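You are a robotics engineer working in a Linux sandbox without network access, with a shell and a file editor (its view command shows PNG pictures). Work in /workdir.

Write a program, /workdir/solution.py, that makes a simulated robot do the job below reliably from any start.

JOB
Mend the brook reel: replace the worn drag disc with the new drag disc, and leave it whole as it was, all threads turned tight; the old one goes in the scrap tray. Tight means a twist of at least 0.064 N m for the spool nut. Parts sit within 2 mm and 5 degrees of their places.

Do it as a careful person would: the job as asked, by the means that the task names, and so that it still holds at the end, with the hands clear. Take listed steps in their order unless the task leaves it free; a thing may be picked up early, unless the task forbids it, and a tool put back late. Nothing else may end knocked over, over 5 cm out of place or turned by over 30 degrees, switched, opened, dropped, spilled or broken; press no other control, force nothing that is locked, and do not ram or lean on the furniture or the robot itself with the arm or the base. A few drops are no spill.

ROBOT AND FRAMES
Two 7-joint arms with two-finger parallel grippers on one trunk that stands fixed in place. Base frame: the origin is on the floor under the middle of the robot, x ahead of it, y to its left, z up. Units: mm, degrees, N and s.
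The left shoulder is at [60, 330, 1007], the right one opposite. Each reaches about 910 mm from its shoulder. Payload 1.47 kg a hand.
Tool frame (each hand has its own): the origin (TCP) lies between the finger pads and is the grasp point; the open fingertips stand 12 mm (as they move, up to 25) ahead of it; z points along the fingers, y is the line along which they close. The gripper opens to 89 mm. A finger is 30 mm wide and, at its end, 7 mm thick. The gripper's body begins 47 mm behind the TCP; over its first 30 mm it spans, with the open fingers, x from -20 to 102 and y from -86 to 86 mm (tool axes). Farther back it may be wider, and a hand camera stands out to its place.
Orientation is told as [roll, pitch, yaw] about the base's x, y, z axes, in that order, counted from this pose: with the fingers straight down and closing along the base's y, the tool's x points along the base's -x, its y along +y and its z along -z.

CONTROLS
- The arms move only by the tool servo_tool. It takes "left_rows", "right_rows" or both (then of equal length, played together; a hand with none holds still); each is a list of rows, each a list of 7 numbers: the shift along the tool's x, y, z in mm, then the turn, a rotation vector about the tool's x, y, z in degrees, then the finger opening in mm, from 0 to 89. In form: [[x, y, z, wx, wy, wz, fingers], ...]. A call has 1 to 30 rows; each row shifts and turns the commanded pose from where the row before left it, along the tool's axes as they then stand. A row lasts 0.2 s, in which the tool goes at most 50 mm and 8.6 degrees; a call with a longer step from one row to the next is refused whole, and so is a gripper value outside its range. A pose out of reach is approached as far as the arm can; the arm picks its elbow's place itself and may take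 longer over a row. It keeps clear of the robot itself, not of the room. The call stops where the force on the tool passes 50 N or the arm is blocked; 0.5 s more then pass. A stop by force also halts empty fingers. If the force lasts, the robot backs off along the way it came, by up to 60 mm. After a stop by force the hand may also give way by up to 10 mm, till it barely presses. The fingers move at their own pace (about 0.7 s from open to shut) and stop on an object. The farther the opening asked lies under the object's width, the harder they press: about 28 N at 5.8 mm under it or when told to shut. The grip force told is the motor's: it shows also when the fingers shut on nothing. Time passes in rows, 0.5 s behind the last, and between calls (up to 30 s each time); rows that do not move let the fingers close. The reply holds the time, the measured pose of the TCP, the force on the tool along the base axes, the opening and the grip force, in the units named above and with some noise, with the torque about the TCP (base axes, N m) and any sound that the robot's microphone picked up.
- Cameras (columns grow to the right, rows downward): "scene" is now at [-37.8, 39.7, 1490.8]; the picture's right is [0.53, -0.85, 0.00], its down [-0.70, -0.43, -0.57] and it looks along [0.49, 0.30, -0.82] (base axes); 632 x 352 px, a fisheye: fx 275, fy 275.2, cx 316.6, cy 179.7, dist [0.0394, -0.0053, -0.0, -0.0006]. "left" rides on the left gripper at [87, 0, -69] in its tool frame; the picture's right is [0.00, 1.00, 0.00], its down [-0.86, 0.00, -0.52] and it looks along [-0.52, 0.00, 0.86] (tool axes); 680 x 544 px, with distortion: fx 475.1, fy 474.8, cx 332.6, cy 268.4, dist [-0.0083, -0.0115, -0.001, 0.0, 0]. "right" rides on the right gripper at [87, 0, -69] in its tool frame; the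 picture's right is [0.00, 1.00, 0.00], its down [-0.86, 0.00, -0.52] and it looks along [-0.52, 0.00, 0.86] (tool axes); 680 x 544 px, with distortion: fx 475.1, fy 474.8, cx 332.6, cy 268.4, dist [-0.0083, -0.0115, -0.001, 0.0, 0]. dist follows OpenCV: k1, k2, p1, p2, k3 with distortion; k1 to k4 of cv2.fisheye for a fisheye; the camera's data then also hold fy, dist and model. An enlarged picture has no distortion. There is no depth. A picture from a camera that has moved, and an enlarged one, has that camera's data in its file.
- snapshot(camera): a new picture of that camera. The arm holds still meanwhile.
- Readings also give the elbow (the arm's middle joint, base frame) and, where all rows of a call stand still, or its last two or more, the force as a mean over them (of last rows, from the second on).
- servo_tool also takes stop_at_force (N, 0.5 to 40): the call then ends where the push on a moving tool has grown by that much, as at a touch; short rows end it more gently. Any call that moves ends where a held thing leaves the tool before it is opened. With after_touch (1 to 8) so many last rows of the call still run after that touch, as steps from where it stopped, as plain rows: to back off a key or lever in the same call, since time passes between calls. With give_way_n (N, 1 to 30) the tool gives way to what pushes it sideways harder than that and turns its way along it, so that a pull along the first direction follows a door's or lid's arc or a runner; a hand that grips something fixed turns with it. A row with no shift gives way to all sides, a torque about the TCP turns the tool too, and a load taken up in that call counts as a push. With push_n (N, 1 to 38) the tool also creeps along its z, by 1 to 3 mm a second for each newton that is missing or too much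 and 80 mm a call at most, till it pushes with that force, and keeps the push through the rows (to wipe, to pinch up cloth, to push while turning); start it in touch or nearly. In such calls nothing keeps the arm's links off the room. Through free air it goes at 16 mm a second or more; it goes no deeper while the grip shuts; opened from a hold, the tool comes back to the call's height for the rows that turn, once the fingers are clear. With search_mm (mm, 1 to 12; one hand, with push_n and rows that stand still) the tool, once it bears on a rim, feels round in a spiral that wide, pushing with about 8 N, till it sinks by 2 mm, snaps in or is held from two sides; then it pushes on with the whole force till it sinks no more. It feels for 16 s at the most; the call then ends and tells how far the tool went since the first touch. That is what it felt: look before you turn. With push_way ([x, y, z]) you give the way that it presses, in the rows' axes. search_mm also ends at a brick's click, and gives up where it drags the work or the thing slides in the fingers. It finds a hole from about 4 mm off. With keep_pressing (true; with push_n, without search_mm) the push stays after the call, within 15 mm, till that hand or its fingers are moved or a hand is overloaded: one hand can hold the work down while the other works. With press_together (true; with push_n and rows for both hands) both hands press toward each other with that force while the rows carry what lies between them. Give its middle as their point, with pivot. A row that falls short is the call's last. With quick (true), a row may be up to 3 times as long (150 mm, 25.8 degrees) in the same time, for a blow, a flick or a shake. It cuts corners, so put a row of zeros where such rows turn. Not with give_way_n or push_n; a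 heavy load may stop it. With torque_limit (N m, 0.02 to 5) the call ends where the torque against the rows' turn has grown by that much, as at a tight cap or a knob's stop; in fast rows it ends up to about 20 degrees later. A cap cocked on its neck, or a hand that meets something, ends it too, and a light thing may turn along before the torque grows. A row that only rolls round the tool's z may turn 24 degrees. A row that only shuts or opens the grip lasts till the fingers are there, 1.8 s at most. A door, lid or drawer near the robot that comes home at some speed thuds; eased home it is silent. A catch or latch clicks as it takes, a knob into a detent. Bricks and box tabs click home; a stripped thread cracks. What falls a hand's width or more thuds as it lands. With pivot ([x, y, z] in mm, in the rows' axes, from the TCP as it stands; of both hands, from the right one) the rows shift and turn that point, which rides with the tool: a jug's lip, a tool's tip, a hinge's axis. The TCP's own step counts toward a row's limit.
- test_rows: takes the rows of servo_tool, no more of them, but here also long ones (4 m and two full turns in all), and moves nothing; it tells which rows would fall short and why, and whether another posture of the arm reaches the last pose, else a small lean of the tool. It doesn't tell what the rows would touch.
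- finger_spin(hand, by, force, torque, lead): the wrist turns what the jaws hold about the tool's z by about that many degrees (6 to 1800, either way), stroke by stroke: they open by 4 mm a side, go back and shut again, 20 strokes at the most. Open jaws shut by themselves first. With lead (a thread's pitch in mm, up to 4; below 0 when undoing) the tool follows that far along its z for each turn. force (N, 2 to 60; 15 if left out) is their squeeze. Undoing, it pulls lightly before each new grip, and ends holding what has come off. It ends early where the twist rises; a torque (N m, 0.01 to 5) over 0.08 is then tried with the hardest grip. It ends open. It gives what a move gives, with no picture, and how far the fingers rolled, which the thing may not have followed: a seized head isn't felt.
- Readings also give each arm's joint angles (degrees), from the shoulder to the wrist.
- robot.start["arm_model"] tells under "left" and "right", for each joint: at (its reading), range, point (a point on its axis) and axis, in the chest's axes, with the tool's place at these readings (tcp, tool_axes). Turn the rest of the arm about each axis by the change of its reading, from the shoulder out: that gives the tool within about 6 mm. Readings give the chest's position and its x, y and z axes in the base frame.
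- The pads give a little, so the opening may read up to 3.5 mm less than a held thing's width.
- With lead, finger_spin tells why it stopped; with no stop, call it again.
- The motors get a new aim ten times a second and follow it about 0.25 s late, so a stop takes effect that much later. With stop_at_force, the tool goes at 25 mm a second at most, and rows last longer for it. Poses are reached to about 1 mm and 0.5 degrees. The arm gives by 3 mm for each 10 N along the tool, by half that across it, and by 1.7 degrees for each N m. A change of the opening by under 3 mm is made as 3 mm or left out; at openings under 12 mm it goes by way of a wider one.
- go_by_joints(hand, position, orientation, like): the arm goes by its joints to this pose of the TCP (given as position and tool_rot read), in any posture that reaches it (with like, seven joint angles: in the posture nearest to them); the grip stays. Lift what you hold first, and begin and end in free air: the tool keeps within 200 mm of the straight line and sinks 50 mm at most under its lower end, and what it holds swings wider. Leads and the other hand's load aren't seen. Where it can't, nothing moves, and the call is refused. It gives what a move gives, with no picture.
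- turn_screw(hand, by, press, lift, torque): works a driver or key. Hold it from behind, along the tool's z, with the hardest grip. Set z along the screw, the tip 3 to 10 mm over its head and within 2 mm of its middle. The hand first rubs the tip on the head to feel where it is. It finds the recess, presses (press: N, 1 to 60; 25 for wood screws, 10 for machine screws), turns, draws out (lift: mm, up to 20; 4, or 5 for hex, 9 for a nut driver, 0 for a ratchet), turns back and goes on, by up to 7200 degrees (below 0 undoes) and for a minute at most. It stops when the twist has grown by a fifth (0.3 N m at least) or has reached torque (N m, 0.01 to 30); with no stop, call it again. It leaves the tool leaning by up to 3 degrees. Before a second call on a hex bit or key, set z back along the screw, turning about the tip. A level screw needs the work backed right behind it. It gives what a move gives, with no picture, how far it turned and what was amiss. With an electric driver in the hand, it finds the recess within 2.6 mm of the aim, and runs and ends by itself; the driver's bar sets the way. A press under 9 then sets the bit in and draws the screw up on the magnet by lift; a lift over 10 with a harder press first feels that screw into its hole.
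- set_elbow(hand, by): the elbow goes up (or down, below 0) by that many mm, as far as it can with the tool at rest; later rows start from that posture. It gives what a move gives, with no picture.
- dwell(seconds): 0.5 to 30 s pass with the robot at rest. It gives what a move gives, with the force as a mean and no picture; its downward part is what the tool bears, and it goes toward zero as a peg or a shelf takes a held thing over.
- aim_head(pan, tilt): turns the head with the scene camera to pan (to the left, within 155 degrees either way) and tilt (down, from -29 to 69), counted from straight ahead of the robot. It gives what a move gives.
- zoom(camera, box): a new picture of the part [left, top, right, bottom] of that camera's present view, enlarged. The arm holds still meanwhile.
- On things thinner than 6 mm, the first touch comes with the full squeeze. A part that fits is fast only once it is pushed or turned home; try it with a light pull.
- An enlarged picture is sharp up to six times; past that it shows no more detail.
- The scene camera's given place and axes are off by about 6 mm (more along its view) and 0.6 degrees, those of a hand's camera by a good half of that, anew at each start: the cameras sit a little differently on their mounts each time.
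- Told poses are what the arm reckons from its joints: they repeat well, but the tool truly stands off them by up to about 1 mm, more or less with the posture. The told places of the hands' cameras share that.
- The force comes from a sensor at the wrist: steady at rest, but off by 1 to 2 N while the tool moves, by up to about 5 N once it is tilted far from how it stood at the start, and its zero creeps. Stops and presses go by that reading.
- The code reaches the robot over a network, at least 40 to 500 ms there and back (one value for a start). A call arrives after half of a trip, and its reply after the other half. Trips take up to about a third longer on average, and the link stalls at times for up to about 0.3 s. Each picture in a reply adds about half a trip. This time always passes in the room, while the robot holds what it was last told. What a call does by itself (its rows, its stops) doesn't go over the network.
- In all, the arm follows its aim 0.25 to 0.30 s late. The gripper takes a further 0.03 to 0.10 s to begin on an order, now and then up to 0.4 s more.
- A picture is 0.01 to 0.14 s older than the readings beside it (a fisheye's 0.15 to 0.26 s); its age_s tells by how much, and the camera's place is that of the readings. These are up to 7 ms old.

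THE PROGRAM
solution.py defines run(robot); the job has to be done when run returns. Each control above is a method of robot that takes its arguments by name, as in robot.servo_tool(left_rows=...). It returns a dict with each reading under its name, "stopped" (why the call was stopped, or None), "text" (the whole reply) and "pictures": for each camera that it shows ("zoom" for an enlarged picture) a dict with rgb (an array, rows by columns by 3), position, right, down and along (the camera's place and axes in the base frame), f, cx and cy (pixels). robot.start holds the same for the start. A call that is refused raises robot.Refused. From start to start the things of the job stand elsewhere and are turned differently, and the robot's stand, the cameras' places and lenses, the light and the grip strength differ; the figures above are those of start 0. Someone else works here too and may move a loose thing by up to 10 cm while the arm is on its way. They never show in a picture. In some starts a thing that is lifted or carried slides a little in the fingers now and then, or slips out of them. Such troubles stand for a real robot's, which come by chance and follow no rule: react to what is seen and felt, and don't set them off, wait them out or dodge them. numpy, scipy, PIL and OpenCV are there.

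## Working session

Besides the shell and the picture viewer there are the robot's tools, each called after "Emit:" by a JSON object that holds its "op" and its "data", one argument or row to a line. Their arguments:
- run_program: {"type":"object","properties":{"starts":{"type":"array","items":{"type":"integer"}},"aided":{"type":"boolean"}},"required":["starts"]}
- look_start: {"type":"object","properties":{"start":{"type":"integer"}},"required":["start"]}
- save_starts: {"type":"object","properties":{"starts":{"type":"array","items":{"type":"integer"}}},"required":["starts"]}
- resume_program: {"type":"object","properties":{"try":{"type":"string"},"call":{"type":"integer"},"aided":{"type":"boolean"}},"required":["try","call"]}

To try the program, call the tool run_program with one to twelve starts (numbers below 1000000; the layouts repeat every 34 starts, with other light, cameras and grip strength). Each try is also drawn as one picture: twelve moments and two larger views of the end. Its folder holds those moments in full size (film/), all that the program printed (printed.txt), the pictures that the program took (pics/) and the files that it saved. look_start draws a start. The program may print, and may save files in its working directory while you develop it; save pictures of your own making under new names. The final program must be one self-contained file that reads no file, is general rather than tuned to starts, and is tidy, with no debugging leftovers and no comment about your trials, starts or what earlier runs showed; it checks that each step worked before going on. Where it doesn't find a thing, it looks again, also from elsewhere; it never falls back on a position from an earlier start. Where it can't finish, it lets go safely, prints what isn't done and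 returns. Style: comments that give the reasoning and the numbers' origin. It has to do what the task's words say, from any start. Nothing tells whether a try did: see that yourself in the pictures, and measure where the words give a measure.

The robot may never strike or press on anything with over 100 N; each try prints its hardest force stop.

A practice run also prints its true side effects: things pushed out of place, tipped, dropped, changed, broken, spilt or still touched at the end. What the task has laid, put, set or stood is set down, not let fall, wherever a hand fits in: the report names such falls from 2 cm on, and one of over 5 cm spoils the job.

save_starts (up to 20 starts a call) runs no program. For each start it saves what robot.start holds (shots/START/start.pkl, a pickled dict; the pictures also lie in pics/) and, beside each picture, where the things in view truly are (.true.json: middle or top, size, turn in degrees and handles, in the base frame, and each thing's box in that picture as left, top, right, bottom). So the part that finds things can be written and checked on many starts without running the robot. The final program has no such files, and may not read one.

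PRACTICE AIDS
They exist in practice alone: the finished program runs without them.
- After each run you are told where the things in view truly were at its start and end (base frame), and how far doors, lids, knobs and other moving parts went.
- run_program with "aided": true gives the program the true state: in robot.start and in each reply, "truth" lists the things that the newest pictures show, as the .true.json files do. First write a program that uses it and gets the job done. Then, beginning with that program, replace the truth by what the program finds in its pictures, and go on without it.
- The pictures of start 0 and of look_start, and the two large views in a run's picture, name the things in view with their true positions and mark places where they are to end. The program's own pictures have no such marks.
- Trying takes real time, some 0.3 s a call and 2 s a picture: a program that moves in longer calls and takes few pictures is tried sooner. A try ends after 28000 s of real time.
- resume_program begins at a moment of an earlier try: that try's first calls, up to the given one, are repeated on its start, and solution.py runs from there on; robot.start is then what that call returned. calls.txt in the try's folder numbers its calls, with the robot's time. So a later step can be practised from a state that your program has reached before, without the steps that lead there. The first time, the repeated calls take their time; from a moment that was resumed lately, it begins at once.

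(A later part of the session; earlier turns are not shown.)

Emit:
{"op": "run_program", "data": {
  "starts": [35,43,45,47,49,50,51,52,53,54,56,57]
}}

```text
start 35: the program ran to its end; ended at 563 s after 346 calls; force stops 0; side effects: none; picture: runs/020_start35/film.png
truly, at the start (base frame, mm): new drag disc middle [637.0, -114.0, 734.0], turned 142.0 degrees; reel spool middle [710.0, 45.0, 759.0], turned -130.0 degrees; spool nut middle [710.0, 45.0, 775.0], turned -90.0 degrees; scrap tray top [733.0, 200.0, 734.0], turned -91.0 degrees; exhaust header middle [616.0, -305.0, 745.0], turned -80.0 degrees; roll cage middle [700.0, -290.0, 753.0], turned -85.0 degrees; wind deflector middle [615.0, -384.0, 739.0], turned -104.0 degrees; reel frame middle [716.0, 45.0, 754.0], turned -90.0 degrees; paste tub middle [610.0, 440.0, 746.0], turned -78.0 degrees; racing seat middle [700.0, -375.0, 747.0], turned -100.0 degrees
truly, at the end (base frame, mm): reel spool middle [710.0, 45.0, 759.0], turned -128.0 degrees; spool nut middle [710.0, 45.0, 775.0], turned -33.0 degrees; worn drag disc middle [737.0, 201.0, 738.0], turned -90.0 degrees; scrap tray top [733.0, 200.0, 734.0], turned -91.0 degrees; exhaust header middle [616.0, -305.0, 745.0], turned -80.0 degrees; wind deflector middle [615.0, -384.0, 739.0], turned -104.0 degrees; paste tub middle [610.0, 440.0, 746.0], turned -78.0 degrees; small wing middle [608.0, -470.0, 738.0], turned -95.0 degrees; roll cage middle [700.0, -290.0, 753.0], turned -85.0 degrees; racing seat middle [700.0, -375.0, 747.0], turned -100.0 degrees; leader packet middle [700.0, 434.0, 744.0], turned -98.0 degrees; fuel tank middle [700.0, -460.0, 737.0], turned -82.0 degrees; scrap tray middle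 [733.0, 200.0, 741.0], turned -91.0 degrees; thin wheel middle [795.0, -377.0, 751.0], turned -90.0 degrees; parachute pack middle [795.0, -290.0, 739.0], turned -75.0 degrees; brown carton back bottom flap middle [604.0, 640.0, 741.0], turned to 0.0 degrees (shut 90.0, open 0.0)
truly, parts that move: brown carton right bottom flap turns from 90 (shut) to 0 (open) degrees: -0 at the start, -0 to -0 on the way, -0 at the end; brown carton back bottom flap turns from 90 (shut) to 0 (open) degrees: 0 at the start, 0 to 0 on the way, 0 at the end; brown carton right wall turns from 90 (shut) to 0 (open) degrees: 2 at the start, 2 to 2 on the way, 2 at the end
Trying again: the worn drag disc is not in the fingers.
Trying again: the new drag disc is not in the fingers.
The reel is mended.

start 43: the program ran to its end; ended at 256 s after 176 calls; force stops 0; side effects: fr frame was pushed out of place; picture: runs/020_start43/film.png
truly, at the start (base frame, mm): new drag disc middle [598.0, -115.0, 734.0], turned -79.0 degrees; reel spool middle [710.0, 45.0, 759.0], turned -130.0 degrees; spool nut middle [710.0, 45.0, 775.0], turned -90.0 degrees; scrap tray top [611.0, 190.0, 734.0], turned -124.0 degrees; exhaust header middle [616.0, -305.0, 745.0], turned -80.0 degrees; roll cage middle [700.0, -290.0, 753.0], turned -85.0 degrees; wind deflector middle [615.0, -384.0, 739.0], turned -104.0 degrees; racing seat middle [700.0, -375.0, 747.0], turned -100.0 degrees; parachute pack middle [795.0, -290.0, 739.0], turned -75.0 degrees; thin wheel middle [795.0, -377.0, 751.0], turned -90.0 degrees; small wing middle [608.0, -470.0, 738.0], turned -95.0 degrees; fuel tank middle [700.0, -460.0, 737.0], turned -82.0 degrees; thin wheel middle [795.0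, -449.0, 751.0], turned -90.0 degrees; scrap tray middle [611.0, 190.0, 741.0], turned -124.0 degrees; reel frame middle [716.0, 45.0, 754.0], turned -90.0 degrees; paste tub middle [610.0, 440.0, 746.0], turned -78.0 degrees
truly, at the end (base frame, mm): new drag disc middle [598.0, -115.0, 734.0], turned -79.0 degrees; reel spool middle [636.0, 44.0, 754.0], turned 131.0 degrees; scrap tray top [611.0, 190.0, 734.0], turned -124.0 degrees; exhaust header middle [616.0, -305.0, 745.0], turned -80.0 degrees; wind deflector middle [615.0, -384.0, 739.0], turned -104.0 degrees; paste tub middle [610.0, 440.0, 746.0], turned -78.0 degrees; small wing middle [608.0, -470.0, 738.0], turned -95.0 degrees; scrap tray middle [611.0, 190.0, 741.0], turned -124.0 degrees; roll cage middle [700.0, -290.0, 753.0], turned -85.0 degrees; racing seat middle [700.0, -375.0, 747.0], turned -100.0 degrees; leader packet middle [700.0, 434.0, 744.0], turned -98.0 degrees; fuel tank middle [700.0, -460.0, 737.0], turned -82.0 degrees; brown carton right bottom flap middle [608.0, 610.0, 734.0], turned to -0.0 degrees (shut 90.0, open 0.0); thin wheel middle [795.0, -377.0, 751.0], turned -90.0 degrees; parachute pack middle [795.0, -290.0, 739.0], turned -75.0 degrees; brown carton back bottom flap middle [604.0, 640.0, 741.0], turned to 0.0 degrees (shut 90.0, open 0.0)
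truly, parts that move: brown carton right bottom flap turns from 90 (shut) to 0 (open) degrees: -0 at the start, -0 to -0 on the way, -0 at the end; brown carton back bottom flap turns from 90 (shut) to 0 (open) degrees: 0 at the start, 0 to 0 on the way, 0 at the end; brown carton right wall turns from 90 (shut) to 0 (open) degrees: 2 at the start, 2 to 2 on the way, 2 at the end; brown carton back wall turns from 90 (shut) to 0 (open) degrees: 178 at the start, 178 to 178 on the way, 178 at the end
Trying again: the spool nut met something on its way down.
Stopped: the worn drag disc was not found. Not done: put the worn drag disc in the scrap tray; fit the new drag disc; fit the spool; turn the spool nut on tight.

start 45: the program ran to its end; ended at 485 s after 305 calls; force stops 0; side effects: none; picture: runs/020_start45/film.png
truly, at the start (base frame, mm): new drag disc middle [599.0, -163.0, 734.0], turned -135.0 degrees; reel spool middle [710.0, -55.0, 759.0], turned -130.0 degrees; spool nut middle [710.0, -55.0, 775.0], turned -90.0 degrees; scrap tray top [626.0, 146.0, 734.0], turned -112.0 degrees; scrap tray middle [626.0, 146.0, 741.0], turned -112.0 degrees; exhaust header middle [616.0, -405.0, 745.0], turned -80.0 degrees; paste tub middle [610.0, 340.0, 746.0], turned -78.0 degrees; roll cage middle [700.0, -390.0, 753.0], turned -85.0 degrees; leader packet middle [700.0, 334.0, 744.0], turned -98.0 degrees; wind deflector middle [615.0, -484.0, 739.0], turned -104.0 degrees; racing seat middle [700.0, -475.0, 747.0], turned -100.0 degrees; parachute pack middle [795.0, -390.0, 739.0], turned -75.0 degrees; small wing middle [608.0, -570.0, 738.0], turned -95.0 degrees; reel frame middle [716.0, -55.0, 754.0], turned -90.0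 degrees; nymph case middle [800.0, 338.0, 743.0], turned -84.0 degrees; brown carton right bottom flap middle [608.0, 510.0, 734.0], turned to -0.0 degrees (shut 90.0, open 0.0)
truly, at the end (base frame, mm): reel spool middle [710.0, -54.0, 759.0], turned -129.0 degrees; spool nut middle [710.0, -55.0, 775.0], turned 13.0 degrees; worn drag disc middle [629.0, 150.0, 738.0], turned -65.0 degrees; scrap tray top [626.0, 146.0, 734.0], turned -112.0 degrees; paste tub middle [610.0, 340.0, 746.0], turned -78.0 degrees; exhaust header middle [616.0, -405.0, 745.0], turned -80.0 degrees; wind deflector middle [615.0, -484.0, 739.0], turned -104.0 degrees; leader packet middle [700.0, 334.0, 744.0], turned -98.0 degrees; roll cage middle [700.0, -390.0, 753.0], turned -85.0 degrees; scrap tray middle [626.0, 146.0, 741.0], turned -112.0 degrees; brown carton back bottom flap middle [604.0, 540.0, 741.0], turned to 0.0 degrees (shut 90.0, open 0.0); racing seat middle [700.0, -475.0, 747.0], turned -100.0 degrees; small wing middle [608.0, -570.0, 738.0], turned -95.0 degrees; brown carton back wall middle [685.0, 540.0, 741.0], turned to 178.0 degrees (shut 90.0, open 0.0); fuel tank middle [700.0, -560.0, 737.0], turned -82.0 degrees; nymph case middle [800.0, 338.0, 743.0], turned -84.0 degrees
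truly, parts that move: brown carton right bottom flap turns from 90 (shut) to 0 (open) degrees: -0 at the start, -0 to -0 on the way, -0 at the end; brown carton back bottom flap turns from 90 (shut) to 0 (open) degrees: 0 at the start, 0 to 0 on the way, 0 at the end; brown carton right wall turns from 90 (shut) to 0 (open) degrees: 2 at the start, 2 to 2 on the way, 2 at the end; brown carton back wall turns from 90 (shut) to 0 (open) degrees: 178 at the start, 178 to 178 on the way, 178 at the end; brown carton back top flap turns from 90 (shut) to 0 (open) degrees: 0 at the start, 0 to 0 on the way, 0 at the end
The reel is mended.

start 47: the program ran to its end; ended at 500 s after 302 calls; force stops 0; side effects: none; picture: runs/020_start47/film.png
truly, at the start (base frame, mm): new drag disc middle [739.0, 272.0, 734.0], turned 21.0 degrees; reel spool middle [710.0, 95.0, 759.0], turned -130.0 degrees; spool nut middle [710.0, 95.0, 775.0], turned -90.0 degrees; scrap tray top [603.0, 260.0, 734.0], turned -115.0 degrees; exhaust header middle [616.0, -255.0, 745.0], turned -80.0 degrees; scrap tray middle [603.0, 260.0, 741.0], turned -115.0 degrees; reel frame middle [716.0, 95.0, 754.0], turned -90.0 degrees; paste tub middle [610.0, 490.0, 746.0], turned -78.0 degrees; roll cage middle [700.0, -240.0, 753.0], turned -85.0 degrees; wind deflector middle [615.0, -334.0, 739.0], turned -104.0 degrees; leader packet middle [700.0, 484.0, 744.0], turned -98.0 degrees; racing seat middle [700.0, -325.0, 747.0], turned -100.0 degrees
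truly, at the end (base frame, mm): new drag disc middle [710.0, 96.0, 746.0], turned 14.0 degrees; reel spool middle [711.0, 95.0, 759.0], turned -127.0 degrees; spool nut middle [710.0, 95.0, 775.0], turned -8.0 degrees; worn drag disc middle [606.0, 263.0, 738.0], turned -80.0 degrees; scrap tray top [603.0, 261.0, 734.0], turned -115.0 degrees; wind deflector middle [615.0, -334.0, 739.0], turned -104.0 degrees; scrap tray middle [603.0, 261.0, 741.0], turned -115.0 degrees; exhaust header middle [616.0, -255.0, 745.0], turned -80.0 degrees; small wing middle [608.0, -420.0, 738.0], turned -95.0 degrees; paste tub middle [610.0, 490.0, 746.0], turned -78.0 degrees; racing seat middle [700.0, -325.0, 747.0], turned -100.0 degrees; roll cage middle [700.0, -240.0, 753.0], turned -85.0 degrees; fuel tank middle [700.0, -410.0, 737.0], turned -82.0 degrees; leader packet middle [700.0, 484.0, 744.0], turned -98.0 degrees; thin wheel middle [795.0, -327.0, 751.0], turned -90.0 degrees; thin wheel middle [795.0, -399.0, 751.0], turned -90.0 degrees
truly, parts that move: brown carton right bottom flap turns from 90 (shut) to 0 (open) degrees: -0 at the start, -0 to -0 on the way, -0 at the end
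The reel is mended.

start 49: the program ran to its end; ended at 468 s after 296 calls; force stops 0; side effects: none; picture: runs/020_start49/film.png
truly, at the start (base frame, mm): new drag disc middle [713.0, -186.0, 734.0], turned -106.0 degrees; reel spool middle [710.0, -55.0, 759.0], turned -130.0 degrees; spool nut middle [710.0, -55.0, 775.0], turned -90.0 degrees; scrap tray top [666.0, 108.0, 734.0], turned -80.0 degrees; paste tub middle [610.0, 340.0, 746.0], turned -78.0 degrees; scrap tray middle [666.0, 108.0, 741.0], turned -80.0 degrees; leader packet middle [700.0, 334.0, 744.0], turned -98.0 degrees; brown carton right bottom flap middle [608.0, 510.0, 734.0], turned to -0.0 degrees (shut 90.0, open 0.0); exhaust header middle [616.0, -405.0, 745.0], turned -80.0 degrees; nymph case middle [800.0, 338.0, 743.0], turned -84.0 degrees; brown carton back bottom flap middle [604.0, 540.0, 741.0], turned to 0.0 degrees (shut 90.0, open 0.0); reel frame middle [716.0, -55.0, 754.0], turned -90.0 degrees; brown carton right wall middle [685.0, 510.0, 734.0], turned to 2.0 degrees (shut 90.0, open 0.0)
truly, at the end (base frame, mm): reel spool middle [710.0, -55.0, 759.0], turned -128.0 degrees; spool nut middle [710.0, -55.0, 775.0], turned 13.0 degrees; worn drag disc middle [670.0, 109.0, 738.0], turned -68.0 degrees; scrap tray top [667.0, 108.0, 734.0], turned -80.0 degrees; paste tub middle [610.0, 340.0, 746.0], turned -78.0 degrees; exhaust header middle [616.0, -405.0, 745.0], turned -80.0 degrees; wind deflector middle [615.0, -484.0, 739.0], turned -104.0 degrees; leader packet middle [700.0, 334.0, 744.0], turned -98.0 degrees; roll cage middle [700.0, -390.0, 753.0], turned -85.0 degrees; brown carton back bottom flap middle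 [604.0, 540.0, 741.0], turned to 0.0 degrees (shut 90.0, open 0.0); racing seat middle [700.0, -475.0, 747.0], turned -100.0 degrees; small wing middle [608.0, -570.0, 738.0], turned -95.0 degrees; scrap tray middle [667.0, 108.0, 741.0], turned -80.0 degrees; brown carton back wall middle [685.0, 540.0, 741.0], turned to 178.0 degrees (shut 90.0, open 0.0); fuel tank middle [700.0, -560.0, 737.0], turned -82.0 degrees; nymph case middle [800.0, 338.0, 743.0], turned -84.0 degrees
truly, parts that move: brown carton right bottom flap turns from 90 (shut) to 0 (open) degrees: -0 at the start, -0 to -0 on the way, -0 at the end; brown carton back bottom flap turns from 90 (shut) to 0 (open) degrees: 0 at the start, 0 to 0 on the way, 0 at the end; brown carton right wall turns from 90 (shut) to 0 (open) degrees: 2 at the start, 2 to 2 on the way, 2 at the end; brown carton back wall turns from 90 (shut) to 0 (open) degrees: 178 at the start, 178 to 178 on the way, 178 at the end; brown carton back top flap turns from 90 (shut) to 0 (open) degrees: 0 at the start, 0 to 0 on the way, 0 at the end
The reel is mended.

start 50: the program ran to its end; ended at 525 s after 319 calls; force stops 0; side effects: none; picture: runs/020_start50/film.png
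truly, at the start (base frame, mm): new drag disc middle [701.0, -182.0, 734.0], turned -125.0 degrees; reel spool middle [710.0, 45.0, 759.0], turned -130.0 degrees; spool nut middle [710.0, 45.0, 775.0], turned -90.0 degrees; scrap tray top [680.0, 254.0, 734.0], turned -82.0 degrees; scrap tray middle [680.0, 254.0, 741.0], turned -82.0 degrees; paste tub middle [610.0, 440.0, 746.0], turned -78.0 degrees; reel frame middle [716.0, 45.0, 754.0], turned -90.0 degrees; leader packet middle [700.0, 434.0, 744.0], turned -98.0 degrees; exhaust header middle [616.0, -305.0, 745.0], turned -80.0 degrees; wind deflector middle [615.0, -384.0, 739.0], turned -104.0 degrees; roll cage middle [700.0, -290.0, 753.0], turned -85.0 degrees; nymph case middle [800.0, 438.0, 743.0], turned -84.0 degrees; brook reel leaflet middle [893.0, 28.0, 863.0], turned -98.0 degrees; racing seat middle [700.0, -375.0, 747.0], turned -100.0 degrees; small wing middle [608.0, -470.0, 738.0], turned -95.0 degrees
truly, at the end (base frame, mm): reel spool middle [711.0, 44.0, 759.0], turned -130.0 degrees; spool nut middle [711.0, 44.0, 775.0], turned -104.0 degrees; worn drag disc middle [681.0, 253.0, 738.0], turned -79.0 degrees; scrap tray top [680.0, 254.0, 734.0], turned -82.0 degrees; exhaust header middle [616.0, -305.0, 745.0], turned -80.0 degrees; wind deflector middle [615.0, -384.0, 739.0], turned -104.0 degrees; paste tub middle [610.0, 440.0, 746.0], turned -78.0 degrees; small wing middle [608.0, -470.0, 738.0], turned -95.0 degrees; roll cage middle [700.0, -290.0, 753.0], turned -85.0 degrees; scrap tray middle [680.0, 254.0, 741.0], turned -82.0 degrees; racing seat middle [700.0, -375.0, 747.0], turned -100.0 degrees; leader packet middle [700.0, 434.0, 744.0], turned -98.0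 degrees; fuel tank middle [700.0, -460.0, 737.0], turned -82.0 degrees; thin wheel middle [795.0, -377.0, 751.0], turned -90.0 degrees; parachute pack middle [795.0, -290.0, 739.0], turned -75.0 degrees; brown carton back bottom flap middle [604.0, 640.0, 741.0], turned to 0.0 degrees (shut 90.0, open 0.0)
truly, parts that move: brown carton back bottom flap turns from 90 (shut) to 0 (open) degrees: 0 at the start, 0 to 0 on the way, 0 at the end; brown carton right top flap turns from 90 (shut) to 0 (open) degrees: -0 at the start, -0 to -0 on the way, -0 at the end; brown carton back wall turns from 90 (shut) to 0 (open) degrees: 178 at the start, 178 to 178 on the way, 178 at the end
The reel is mended.

start 51: the program ran to its end; ended at 547 s after 326 calls; force stops 0; side effects: none; picture: runs/020_start51/film.png
truly, at the start (base frame, mm): new drag disc middle [710.0, -136.0, 734.0], turned -70.0 degrees; reel spool middle [710.0, -55.0, 759.0], turned -130.0 degrees; spool nut middle [710.0, -55.0, 775.0], turned -90.0 degrees; scrap tray top [676.0, 154.0, 734.0], turned -75.0 degrees; paste tub middle [610.0, 340.0, 746.0], turned -78.0 degrees; scrap tray middle [676.0, 154.0, 741.0], turned -75.0 degrees; leader packet middle [700.0, 334.0, 744.0], turned -98.0 degrees; exhaust header middle [616.0, -405.0, 745.0], turned -80.0 degrees; brown carton right bottom flap middle [608.0, 510.0, 734.0], turned to -0.0 degrees (shut 90.0, open 0.0); nymph case middle [800.0, 338.0, 743.0], turned -84.0 degrees; reel frame middle [716.0, -55.0, 754.0], turned -90.0 degrees; brown carton back bottom flap middle [604.0, 540.0, 741.0], turned to 0.0 degrees (shut 90.0, open 0.0)
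truly, at the end (base frame, mm): reel spool middle [710.0, -55.0, 759.0], turned -128.0 degrees; spool nut middle [710.0, -55.0, 775.0], turned 13.0 degrees; worn drag disc middle [677.0, 156.0, 738.0], turned -60.0 degrees; scrap tray top [677.0, 154.0, 734.0], turned -75.0 degrees; paste tub middle [610.0, 340.0, 746.0], turned -78.0 degrees; exhaust header middle [616.0, -405.0, 745.0], turned -80.0 degrees; wind deflector middle [615.0, -484.0, 739.0], turned -104.0 degrees; leader packet middle [700.0, 334.0, 744.0], turned -98.0 degrees; roll cage middle [700.0, -390.0, 753.0], turned -85.0 degrees; brown carton back bottom flap middle [604.0, 540.0, 741.0], turned to 0.0 degrees (shut 90.0, open 0.0); racing seat middle [700.0, -475.0, 747.0], turned -100.0 degrees; scrap tray middle [677.0, 154.0, 741.0], turned -75.0 degrees; small wing middle [608.0, -570.0, 738.0], turned -95.0 degrees; brown carton back wall middle [685.0, 540.0, 741.0], turned to 178.0 degrees (shut 90.0, open 0.0); fuel tank middle [700.0, -560.0, 737.0], turned -82.0 degrees; nymph case middle [800.0, 338.0, 743.0], turned -84.0 degrees
truly, parts that move: brown carton right bottom flap turns from 90 (shut) to 0 (open) degrees: -0 at the start, -0 to -0 on the way, -0 at the end; brown carton back bottom flap turns from 90 (shut) to 0 (open) degrees: 0 at the start, 0 to 0 on the way, 0 at the end; brown carton right wall turns from 90 (shut) to 0 (open) degrees: 2 at the start, 2 to 2 on the way, 2 at the end; brown carton back wall turns from 90 (shut) to 0 (open) degrees: 178 at the start, 178 to 178 on the way, 178 at the end; brown carton back top flap turns from 90 (shut) to 0 (open) degrees: 0 at the start, 0 to 0 on the way, 0 at the end
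The reel is mended.

start 52: the program ran to its end; ended at 531 s after 287 calls; force stops 0; side effects: none; picture: runs/020_start52/film.png
truly, at the start (base frame, mm): new drag disc middle [637.0, 18.0, 734.0], turned -73.0 degrees; reel spool middle [710.0, 145.0, 759.0], turned -130.0 degrees; spool nut middle [710.0, 145.0, 775.0], turned -90.0 degrees; scrap tray top [682.0, 345.0, 734.0], turned -74.0 degrees; exhaust header middle [616.0, -205.0, 745.0], turned -80.0 degrees; roll cage middle [700.0, -190.0, 753.0], turned -85.0 degrees; wind deflector middle [615.0, -284.0, 739.0], turned -104.0 degrees; racing seat middle [700.0, -275.0, 747.0], turned -100.0 degrees; small wing middle [608.0, -370.0, 738.0], turned -95.0 degrees; parachute pack middle [795.0, -190.0, 739.0], turned -75.0 degrees; fuel tank middle [700.0, -360.0, 737.0], turned -82.0 degrees; scrap tray middle [682.0, 345.0, 741.0], turned -74.0 degrees
truly, at the end (base frame, mm): reel spool middle [709.0, 146.0, 759.0], turned -129.0 degrees; spool nut middle [709.0, 146.0, 775.0], turned -91.0 degrees; worn drag disc middle [684.0, 346.0, 738.0], turned -74.0 degrees; scrap tray top [682.0, 345.0, 734.0], turned -74.0 degrees; small wing middle [608.0, -370.0, 738.0], turned -95.0 degrees; wind deflector middle [615.0, -284.0, 739.0], turned -104.0 degrees; exhaust header middle [616.0, -205.0, 745.0], turned -80.0 degrees; scrap tray middle [682.0, 345.0, 741.0], turned -74.0 degrees; racing seat middle [700.0, -275.0, 747.0], turned -100.0 degrees; fuel tank middle [700.0, -360.0, 737.0], turned -82.0 degrees; paste tub middle [610.0, 540.0, 746.0], turned -78.0 degrees; roll cage middle [700.0, -190.0, 753.0], turned -85.0 degrees; leader packet middle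 [700.0, 534.0, 744.0], turned -98.0 degrees; reel frame middle [716.0, 145.0, 754.0], turned -91.0 degrees; thin wheel middle [795.0, -349.0, 751.0], turned -90.0 degrees; thin wheel middle [795.0, -277.0, 751.0], turned -90.0 degrees
truly, parts that move: brown carton back bottom flap turns from 90 (shut) to 0 (open) degrees: 0 at the start, 0 to 0 on the way, 0 at the end; brown carton right wall turns from 90 (shut) to 0 (open) degrees: 2 at the start, 2 to 2 on the way, 2 at the end; brown carton right top flap turns from 90 (shut) to 0 (open) degrees: -0 at the start, -0 to -0 on the way, -0 at the end
The reel is mended.

start 53: the program ran to its end; ended at 504 s after 318 calls; force stops 0; side effects: none; picture: runs/020_start53/film.png
truly, at the start (base frame, mm): new drag disc middle [739.0, -162.0, 734.0], turned -20.0 degrees; reel spool middle [710.0, 45.0, 759.0], turned -130.0 degrees; spool nut middle [710.0, 45.0, 775.0], turned -90.0 degrees; scrap tray top [699.0, 193.0, 734.0], turned -50.0 degrees; exhaust header middle [616.0, -305.0, 745.0], turned -80.0 degrees; scrap tray middle [699.0, 193.0, 741.0], turned -50.0 degrees; paste tub middle [610.0, 440.0, 746.0], turned -78.0 degrees; roll cage middle [700.0, -290.0, 753.0], turned -85.0 degrees; wind deflector middle [615.0, -384.0, 739.0], turned -104.0 degrees
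truly, at the end (base frame, mm): reel spool middle [710.0, 45.0, 759.0], turned -130.0 degrees; spool nut middle [710.0, 45.0, 775.0], turned -106.0 degrees; worn drag disc middle [701.0, 195.0, 738.0], turned -86.0 degrees; scrap tray top [699.0, 193.0, 734.0], turned -50.0 degrees; exhaust header middle [616.0, -305.0, 745.0], turned -80.0 degrees; wind deflector middle [615.0, -384.0, 739.0], turned -104.0 degrees; paste tub middle [610.0, 440.0, 746.0], turned -78.0 degrees; small wing middle [608.0, -470.0, 738.0], turned -95.0 degrees; roll cage middle [700.0, -290.0, 753.0], turned -85.0 degrees; racing seat middle [700.0, -375.0, 747.0], turned -100.0 degrees; leader packet middle [700.0, 434.0, 744.0], turned -98.0 degrees; fuel tank middle [700.0, -460.0, 737.0], turned -82.0 degrees; scrap tray middle [699.0, 193.0, 741.0], turned -50.0 degrees; thin wheel middle [795.0, -377.0, 751.0], turned -90.0 degrees; parachute pack middle [795.0, -290.0, 739.0], turned -75.0 degrees; brown carton back bottom flap middle [604.0, 640.0, 741.0], turned to 0.0 degrees (shut 90.0, open 0.0)
truly, parts that move: brown carton right bottom flap turns from 90 (shut) to 0 (open) degrees: -0 at the start, -0 to -0 on the way, -0 at the end; brown carton back bottom flap turns from 90 (shut) to 0 (open) degrees: 0 at the start, 0 to 0 on the way, 0 at the end; brown carton right wall turns from 90 (shut) to 0 (open) degrees: 2 at the start, 2 to 2 on the way, 2 at the end
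The reel is mended.

start 54: the program ran to its end; ended at 334 s after 218 calls; force stops 0; side effects: none; picture: runs/020_start54/film.png
truly, at the start (base frame, mm): new drag disc middle [733.0, -207.0, 734.0], turned -42.0 degrees; reel spool middle [710.0, -55.0, 759.0], turned -130.0 degrees; spool nut middle [710.0, -55.0, 775.0], turned -90.0 degrees; scrap tray top [630.0, 71.0, 734.0], turned -104.0 degrees; scrap tray middle [630.0, 71.0, 741.0], turned -104.0 degrees; paste tub middle [610.0, 340.0, 746.0], turned -78.0 degrees; exhaust header middle [616.0, -405.0, 745.0], turned -80.0 degrees; reel frame middle [716.0, -55.0, 754.0], turned -90.0 degrees
truly, at the end (base frame, mm): new drag disc middle [733.0, -207.0, 734.0], turned -42.0 degrees; reel spool middle [692.0, -156.0, 748.0], turned -130.0 degrees; scrap tray top [630.0, 71.0, 734.0], turned -104.0 degrees; paste tub middle [610.0, 340.0, 746.0], turned -78.0 degrees; exhaust header middle [616.0, -405.0, 745.0], turned -80.0 degrees; wind deflector middle [615.0, -484.0, 739.0], turned -104.0 degrees; leader packet middle [700.0, 334.0, 744.0], turned -98.0 degrees; brown carton right bottom flap middle [608.0, 510.0, 734.0], turned to -0.0 degrees (shut 90.0, open 0.0); roll cage middle [700.0, -390.0, 753.0], turned -85.0 degrees; brown carton back bottom flap middle [604.0, 540.0, 741.0], turned to 0.0 degrees (shut 90.0, open 0.0); racing seat middle [700.0, -475.0, 747.0], turned -100.0 degrees; small wing middle [608.0, -570.0, 738.0], turned -95.0 degrees; brown carton right wall middle [685.0, 510.0, 734.0], turned to 2.0 degrees (shut 90.0, open 0.0); brown carton back wall middle [685.0, 540.0, 741.0], turned to 178.0 degrees (shut 90.0, open 0.0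); scrap tray middle [630.0, 71.0, 741.0], turned -104.0 degrees; fuel tank middle [700.0, -560.0, 737.0], turned -82.0 degrees
truly, parts that move: brown carton right bottom flap turns from 90 (shut) to 0 (open) degrees: -0 at the start, -0 to -0 on the way, -0 at the end; brown carton back bottom flap turns from 90 (shut) to 0 (open) degrees: 0 at the start, 0 to 0 on the way, 0 at the end; brown carton right wall turns from 90 (shut) to 0 (open) degrees: 2 at the start, 2 to 2 on the way, 2 at the end; brown carton back wall turns from 90 (shut) to 0 (open) degrees: 178 at the start, 178 to 178 on the way, 178 at the end; brown carton right top flap turns from 90 (shut) to 0 (open) degrees: -0 at the start, -0 to -0 on the way, -0 at the end; brown carton back top flap turns from 90 (shut) to 0 (open) degrees: 0 at the start, 0 to 0 on the way, 0 at the end
Stopped: the worn drag disc was not found. Not done: put the worn drag disc in the scrap tray; fit the new drag disc; fit the spool; turn the spool nut on tight.

start 56: the program ran to its end; ended at 497 s after 274 calls; force stops 0; side effects: none; picture: runs/020_start56/film.png
truly, at the start (base frame, mm): new drag disc middle [725.0, -209.0, 734.0], turned 38.0 degrees; reel spool middle [710.0, -55.0, 759.0], turned -130.0 degrees; spool nut middle [710.0, -55.0, 775.0], turned -90.0 degrees; scrap tray top [627.0, 130.0, 734.0], turned -58.0 degrees; scrap tray middle [627.0, 130.0, 741.0], turned -58.0 degrees; paste tub middle [610.0, 340.0, 746.0], turned -78.0 degrees; leader packet middle [700.0, 334.0, 744.0], turned -98.0 degrees; exhaust header middle [616.0, -405.0, 745.0], turned -80.0 degrees
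truly, at the end (base frame, mm): new drag disc middle [725.0, -209.0, 734.0], turned 38.0 degrees; reel spool middle [711.0, -55.0, 759.0], turned -139.0 degrees; spool nut middle [711.0, -55.0, 779.0], turned -90.0 degrees; scrap tray top [627.0, 130.0, 734.0], turned -58.0 degrees; paste tub middle [610.0, 340.0, 746.0], turned -78.0 degrees; exhaust header middle [616.0, -405.0, 745.0], turned -80.0 degrees; wind deflector middle [615.0, -484.0, 739.0], turned -104.0 degrees; leader packet middle [700.0, 334.0, 744.0], turned -98.0 degrees; roll cage middle [700.0, -390.0, 753.0], turned -85.0 degrees; brown carton back bottom flap middle [604.0, 540.0, 741.0], turned to 0.0 degrees (shut 90.0, open 0.0); scrap tray middle [627.0, 130.0, 741.0], turned -58.0 degrees; racing seat middle [700.0, -475.0, 747.0], turned -100.0 degrees; small wing middle [608.0, -570.0, 738.0], turned -95.0 degrees; brown carton back wall middle [685.0, 540.0, 741.0], turned to 178.0 degrees (shut 90.0, open 0.0); fuel tank middle [700.0, -560.0, 737.0], turned -82.0 degrees; nymph case middle [800.0, 338.0, 743.0], turned -84.0 degrees
truly, parts that move: brown carton right bottom flap turns from 90 (shut) to 0 (open) degrees: -0 at the start, -0 to -0 on the way, -0 at the end; brown carton back bottom flap turns from 90 (shut) to 0 (open) degrees: 0 at the start, 0 to 0 on the way, 0 at the end; brown carton right wall turns from 90 (shut) to 0 (open) degrees: 2 at the start, 2 to 2 on the way, 2 at the end; brown carton back wall turns from 90 (shut) to 0 (open) degrees: 178 at the start, 178 to 178 on the way, 178 at the end; brown carton right top flap turns from 90 (shut) to 0 (open) degrees: -0 at the start, -0 to -0 on the way, -0 at the end
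Trying again: the nut does not come off.
Trying again: the nut does not come off.
Trying again: the nut does not come off.
Trying again: the nut does not come off.
Trying again: the nut does not come off.
Trying again: the nut does not come off.
Trying again: the nut does not come off.
Trying again: the nut does not come off.
Trying again: the nut does not come off.
Trying again: the nut does not come off.
Stopped: the spool nut could not be brought to its place. Not done: take off the spool nut; take off the spool; put the worn drag disc in the scrap tray; fit the new drag disc; fit the spool; turn the spool nut on tight.

start 57: the program ran to its end; ended at 537 s after 314 calls; force stops 0; side effects: none; picture: runs/020_start57/film.png
truly, at the start (base frame, mm): new drag disc middle [699.0, -146.0, 734.0], turned -145.0 degrees; reel spool middle [710.0, 45.0, 759.0], turned -130.0 degrees; spool nut middle [710.0, 45.0, 775.0], turned -90.0 degrees; scrap tray top [597.0, 132.0, 734.0], turned -82.0 degrees; exhaust header middle [616.0, -305.0, 745.0], turned -80.0 degrees; roll cage middle [700.0, -290.0, 753.0], turned -85.0 degrees; parachute pack middle [795.0, -290.0, 739.0], turned -75.0 degrees; wind deflector middle [615.0, -384.0, 739.0], turned -104.0 degrees; racing seat middle [700.0, -375.0, 747.0], turned -100.0 degrees; scrap tray middle [597.0, 132.0, 741.0], turned -82.0 degrees; thin wheel middle [795.0, -377.0, 751.0], turned -90.0 degrees; reel frame middle [716.0, 45.0, 754.0], turned -90.0 degrees; fuel tank middle [700.0, -460.0, 737.0], turned -82.0 degrees; small wing middle [608.0, -470.0, 738.0], turned -95.0 degrees; thin wheel middle [795.0, -449.0, 751.0], turned -90.0 degrees; paste tub middle [610.0,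 440.0, 746.0], turned -78.0 degrees
truly, at the end (base frame, mm): new drag disc middle [710.0, 45.0, 746.0], turned -115.0 degrees; reel spool middle [710.0, 45.0, 759.0], turned -129.0 degrees; spool nut middle [710.0, 45.0, 775.0], turned -17.0 degrees; worn drag disc middle [597.0, 132.0, 738.0], turned -95.0 degrees; scrap tray top [597.0, 132.0, 734.0], turned -82.0 degrees; exhaust header middle [616.0, -305.0, 745.0], turned -80.0 degrees; wind deflector middle [615.0, -384.0, 739.0], turned -104.0 degrees; paste tub middle [610.0, 440.0, 746.0], turned -78.0 degrees; small wing middle [608.0, -470.0, 738.0], turned -95.0 degrees; roll cage middle [700.0, -290.0, 753.0], turned -85.0 degrees; racing seat middle [700.0, -375.0, 747.0], turned -100.0 degrees; scrap tray middle [597.0, 132.0, 741.0], turned -82.0 degrees; leader packet middle [700.0, 434.0, 744.0], turned -98.0 degrees; fuel tank middle [700.0, -460.0, 737.0], turned -82.0 degrees; thin wheel middle [795.0, -377.0, 751.0], turned -90.0 degrees; parachute pack middle [795.0, -290.0, 739.0], turned -75.0 degrees
truly, parts that move: brown carton back bottom flap turns from 90 (shut) to 0 (open) degrees: 0 at the start, 0 to 0 on the way, 0 at the end
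The reel is mended.
```

```bash
cd /workdir && ls runs/020_start43 runs/020_start43/pics | head -70 | tr '\n' ' '; echo; sed -n 1,400p runs/020_start43/calls.txt | cut -c1-70 | grep -n zoom | tr '\n' ';' | cut -c1-1500; echo; ls runs/020_start56/pics | tr '\n' ' ' | cut -c1-1500; echo; ls runs/020_start54/pics | tr '\n' ' '; cat dev/vis0.py | head -20; cat dev/mont.py
```

```text
runs/020_start43: calls.txt film film.png pics printed.txt solution.py  runs/020_start43/pics: 000_left.json 000_left.png 000_right.json 000_right.png 000_scene.json 000_scene.png 005_right.json 005_right.png 009_zoom.json 009_zoom.png 011_zoom.json 011_zoom.png 013_zoom.json 013_zoom.png 016_zoom.json 016_zoom.png 018_zoom.json 018_zoom.png 020_zoom.json 020_zoom.png 023_zoom.json 023_zoom.png 025_zoom.json 025_zoom.png 037_zoom.json 037_zoom.png 039_zoom.json 039_zoom.png 044_left.json 044_left.png 046_left.json 046_left.png 049_zoom.json 049_zoom.png 051_zoom.json 051_zoom.png 053_zoom.json 053_zoom.png 055_zoom.json 055_zoom.png 058_left.json 058_left.png 124_zoom.json 124_zoom.png 133_zoom.json 133_zoom.png 135_left.json 135_left.png 138_zoom.json 138_zoom.png 140_zoom.json 140_zoom.png 142_zoom.json 142_zoom.png 144_left.json 144_left.png 146_zoom.json 146_zoom.png 149_zoom.json 149_zoom.png 151_zoom.json 
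7:7 14.2 s zoom;9:9 16.6 s zoom;11:11 18.2 s zoom;13:13 19.6 s zoom;15:15 20.9 s zoom;17:17 23.2 s zoom;19:19 25.2 s zoom;21:21 26.6 s zoom;30:30 44.1 s zoom;32:32 45.9 s zoom;40:40 55.5 s zoom;42:42 56.8 s zoom;44:44 58.6 s zoom;46:46 59.9 s zoom;100:100 166.7 s zoom;108:108 176.9 s zoom;112:112 180.5 s zoom;114:114 181.8 s zoom;116:116 183.9 s zoom;120:120 188.5 s zoom;122:122 190.2 s zoom;124:124 192.6 s zoom;139:139 212.3 s zoom;146:146 222.2 s zoom;156:156 235.6 s zoom;162:162 242.2 s zoom;164:164 243.6 s zoom;168:168 248.2 s zoom;170:170 249.5 s zoom;172:172 251.3 s zoom;174:174 252.6 s zoom;

000_left.json 000_left.png 000_right.json 000_right.png 000_scene.json 000_scene.png 005_left.json 005_left.png 009_zoom.json 009_zoom.png 011_zoom.json 011_zoom.png 013_zoom.json 013_zoom.png 016_zoom.json 016_zoom.png 018_zoom.json 018_zoom.png 021_zoom.json 021_zoom.png 023_zoom.json 023_zoom.png 026_zoom.json 026_zoom.png 038_zoom.json 038_zoom.png 040_zoom.json 040_zoom.png 045_right.json 045_right.png 049_left.json 049_left.png 053_right.json 053_right.png 056_zoom.json 056_zoom.png 058_zoom.json 058_zoom.png 060_zoom.json 060_zoom.png 063_zoom.json 063_zoom.png 065_right.json 065_right.png 131_zoom.json 131_zoom.png 137_zoom.json 137_zoom.png 143_zoom.json 143_zoom.png 149_zoom.json 149_zoom.png 154_zoom.json 154_zoom.png 160_zoom.json 160_zoom.png 165_zoom.json 165_zoom.png 171_zoom.json 171_zoom.png 177_zoom.json 177_zoom.png 182_zoom.json 182_zoom.png 188_zoom.json 188_zoom.png 193_zoom.json 193_zoom.png 199_zoom.json 199_zoom.png 205_zoom.json 205_zoom.png 207_zoom.json 207_zoom.png 210_right.json 210_right.png 218_zoom.json 218_zoom.png 221_zoom.json 221_zoom.png 223_right.json 223_right.png 230_zoom.json 230_zoom.png 233_zoom.json 233_zoom.png 235_right.json 235_right.png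 243_zoom.json 243_zoom.png 246_zoom.json 246_zoom.png 248_right.json 248_right.png 256_zoom.json 256_zoom.png 259_zoom.json 259_zoom.png 261_right.json 261_right.png 268_zoom.json 268_zoom.png 270_zoom.json 270_zoom.png 273_right.json 273_right.png 281_zoom.json 281_zoom.png 283_zoom.json 283_zo

000_left.json 000_left.png 000_right.json 000_right.png 000_scene.json 000_scene.png 005_left.json 005_left.png 009_zoom.json 009_zoom.png 011_zoom.json 011_zoom.png 013_zoom.json 013_zoom.png 015_zoom.json 015_zoom.png 018_zoom.json 018_zoom.png 020_zoom.json 020_zoom.png 022_zoom.json 022_zoom.png 025_zoom.json 025_zoom.png 037_zoom.json 037_zoom.png 039_zoom.json 039_zoom.png 044_right.json 044_right.png 046_right.json 046_right.png 049_zoom.json 049_zoom.png 051_zoom.json 051_zoom.png 053_zoom.json 053_zoom.png 055_zoom.json 055_zoom.png 058_right.json 058_right.png 125_zoom.json 125_zoom.png 131_zoom.json 131_zoom.png 141_zoom.json 141_zoom.png 143_zoom.json 143_zoom.png 145_zoom.json 145_zoom.png 148_zoom.json 148_zoom.png 150_right.json 150_right.png 155_zoom.json 155_zoom.png 166_zoom.json 166_zoom.png 168_zoom.json 168_zoom.png 170_zoom.json 170_zoom.png 172_right.json 172_right.png 174_zoom.json 174_zoom.png 178_left.json 178_left.png 181_zoom.json 181_zoom.png 184_zoom.json 184_zoom.png 187_zoom.json 187_zoom.png 192_left.json 192_left.png 195_zoom.json 195_zoom.png 197_zoom.json 197_zoom.png 199_zoom.json 199_zoom.png 201_right.json 201_right.png 204_zoom.json 204_zoom.png 206_right.json 206_right.png 208_zoom.json 208_zoom.png 210_zoom.json 210_zoom.png 214_left.json 214_left.png 218_zoom.json 218_zoom.png 222_left.json 222_left.png 226_zoom.json 226_zoom.png 228_zoom.json 228_zoom.png 230_right.json 230_right.png 233_zoom.json 233_zoom.png 236_right.json 236_right.png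 238_zoom.json 238_zoom.png 243_left.json 243_left.png 245_left.json 245_left.png 248_zoom.json 248_zoom.png 251_zoom.json 251_zoom.png import numpy as np, cv2, json
def load(f):
    d=json.load(open(f[:-4]+'.json'))
    d={k:(np.array(v) if isinstance(v,list) else v) for k,v in d.items()}
    d['rgb']=cv2.imread(f)[:,:,::-1].copy();return d
def proj(c,P):
    Rm=np.array([c['right'],c['down'],c['along']]);q=(np.asarray(P,float)-c['position'])@Rm.T
    x,y=q[...,0]/q[...,2],q[...,1]/q[...,2]
    if 'dist' in c:
        k1,k2,p1,p2,k3=c['dist'];r2=x*x+y*y;g=1+k1*r2+k2*r2*r2+k3*r2**3
        x,y=x*g+2*p1*x*y+p2*(r2+2*x*x),y*g+p1*(r2+2*y*y)+2*p2*x*y
    return np.stack([c['f']*x+c['cx'],c.get('fy',c['f'])*y+c['cy']],-1)
def ortho(c,cx,cy,z,half,res,grid=True):
    n=int(2*half/res)+1;a=np.linspace(-half,half,n)
    X,Y=np.meshgrid(cx-a,cy-a,indexing='ij')
    uv=proj(c,np.stack([X,Y,np.full_like(X,z)],-1)).astype(np.float32)
    im=cv2.remap(c['rgb'],uv[...,0],uv[...,1],cv2.INTER_CUBIC)[:,:,::-1].copy()
    if grid:
        for t in range(-int(half)//5*5,int(half)+1,5):
            k=int(round((half-t)/res));col=(255,0,255) if t%10==0 else (255,200,0)
import sys,cv2,numpy as np
def mont(files,out,cols=3,scale=1.0,labels=None):
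    ims=[cv2.imread(f) if isinstance(f,str) else f for f in files]
    ims=[cv2.resize(i,None,fx=scale,fy=scale,interpolation=cv2.INTER_AREA if scale<1 else cv2.INTER_CUBIC) for i in ims]
    h=max(i.shape[0] for i in ims);w=max(i.shape[1] for i in ims)
    rows=(len(ims)+cols-1)//cols
    M=np.zeros((rows*h,cols*w,3),np.uint8)
    for k,i in enumerate(ims):
        r,c=divmod(k,cols);M[r*h:r*h+i.shape[0],c*w:c*w+i.shape[1]]=i
        l=labels[k] if labels else (files[k][-28:] if isinstance(files[k],str) else str(k))
        cv2.putText(M,l,(c*w+3,r*h+14),0,0.45,(0,0,0),3);cv2.putText(M,l,(c*w+3,r*h+14),0,0.45,(0,255,255),1)
    cv2.imwrite(out,M)
if __name__=='__main__':
    mont(sys.argv[4:],sys.argv[1],int(sys.argv[2]),float(sys.argv[3]))
```

```bash
cd /workdir && R=runs/020_start; python3 dev/mont.py dev/o.png 4 0.5 ${R}43/pics/{124_zoom,133_zoom,135_left,140_zoom}.png ${R}56/pics/{131_zoom,137_zoom,143_zoom,149_zoom}.png ${R}54/pics/{155_zoom,166_zoom,172_right,174_zoom}.png
```

```text
(no output)
```

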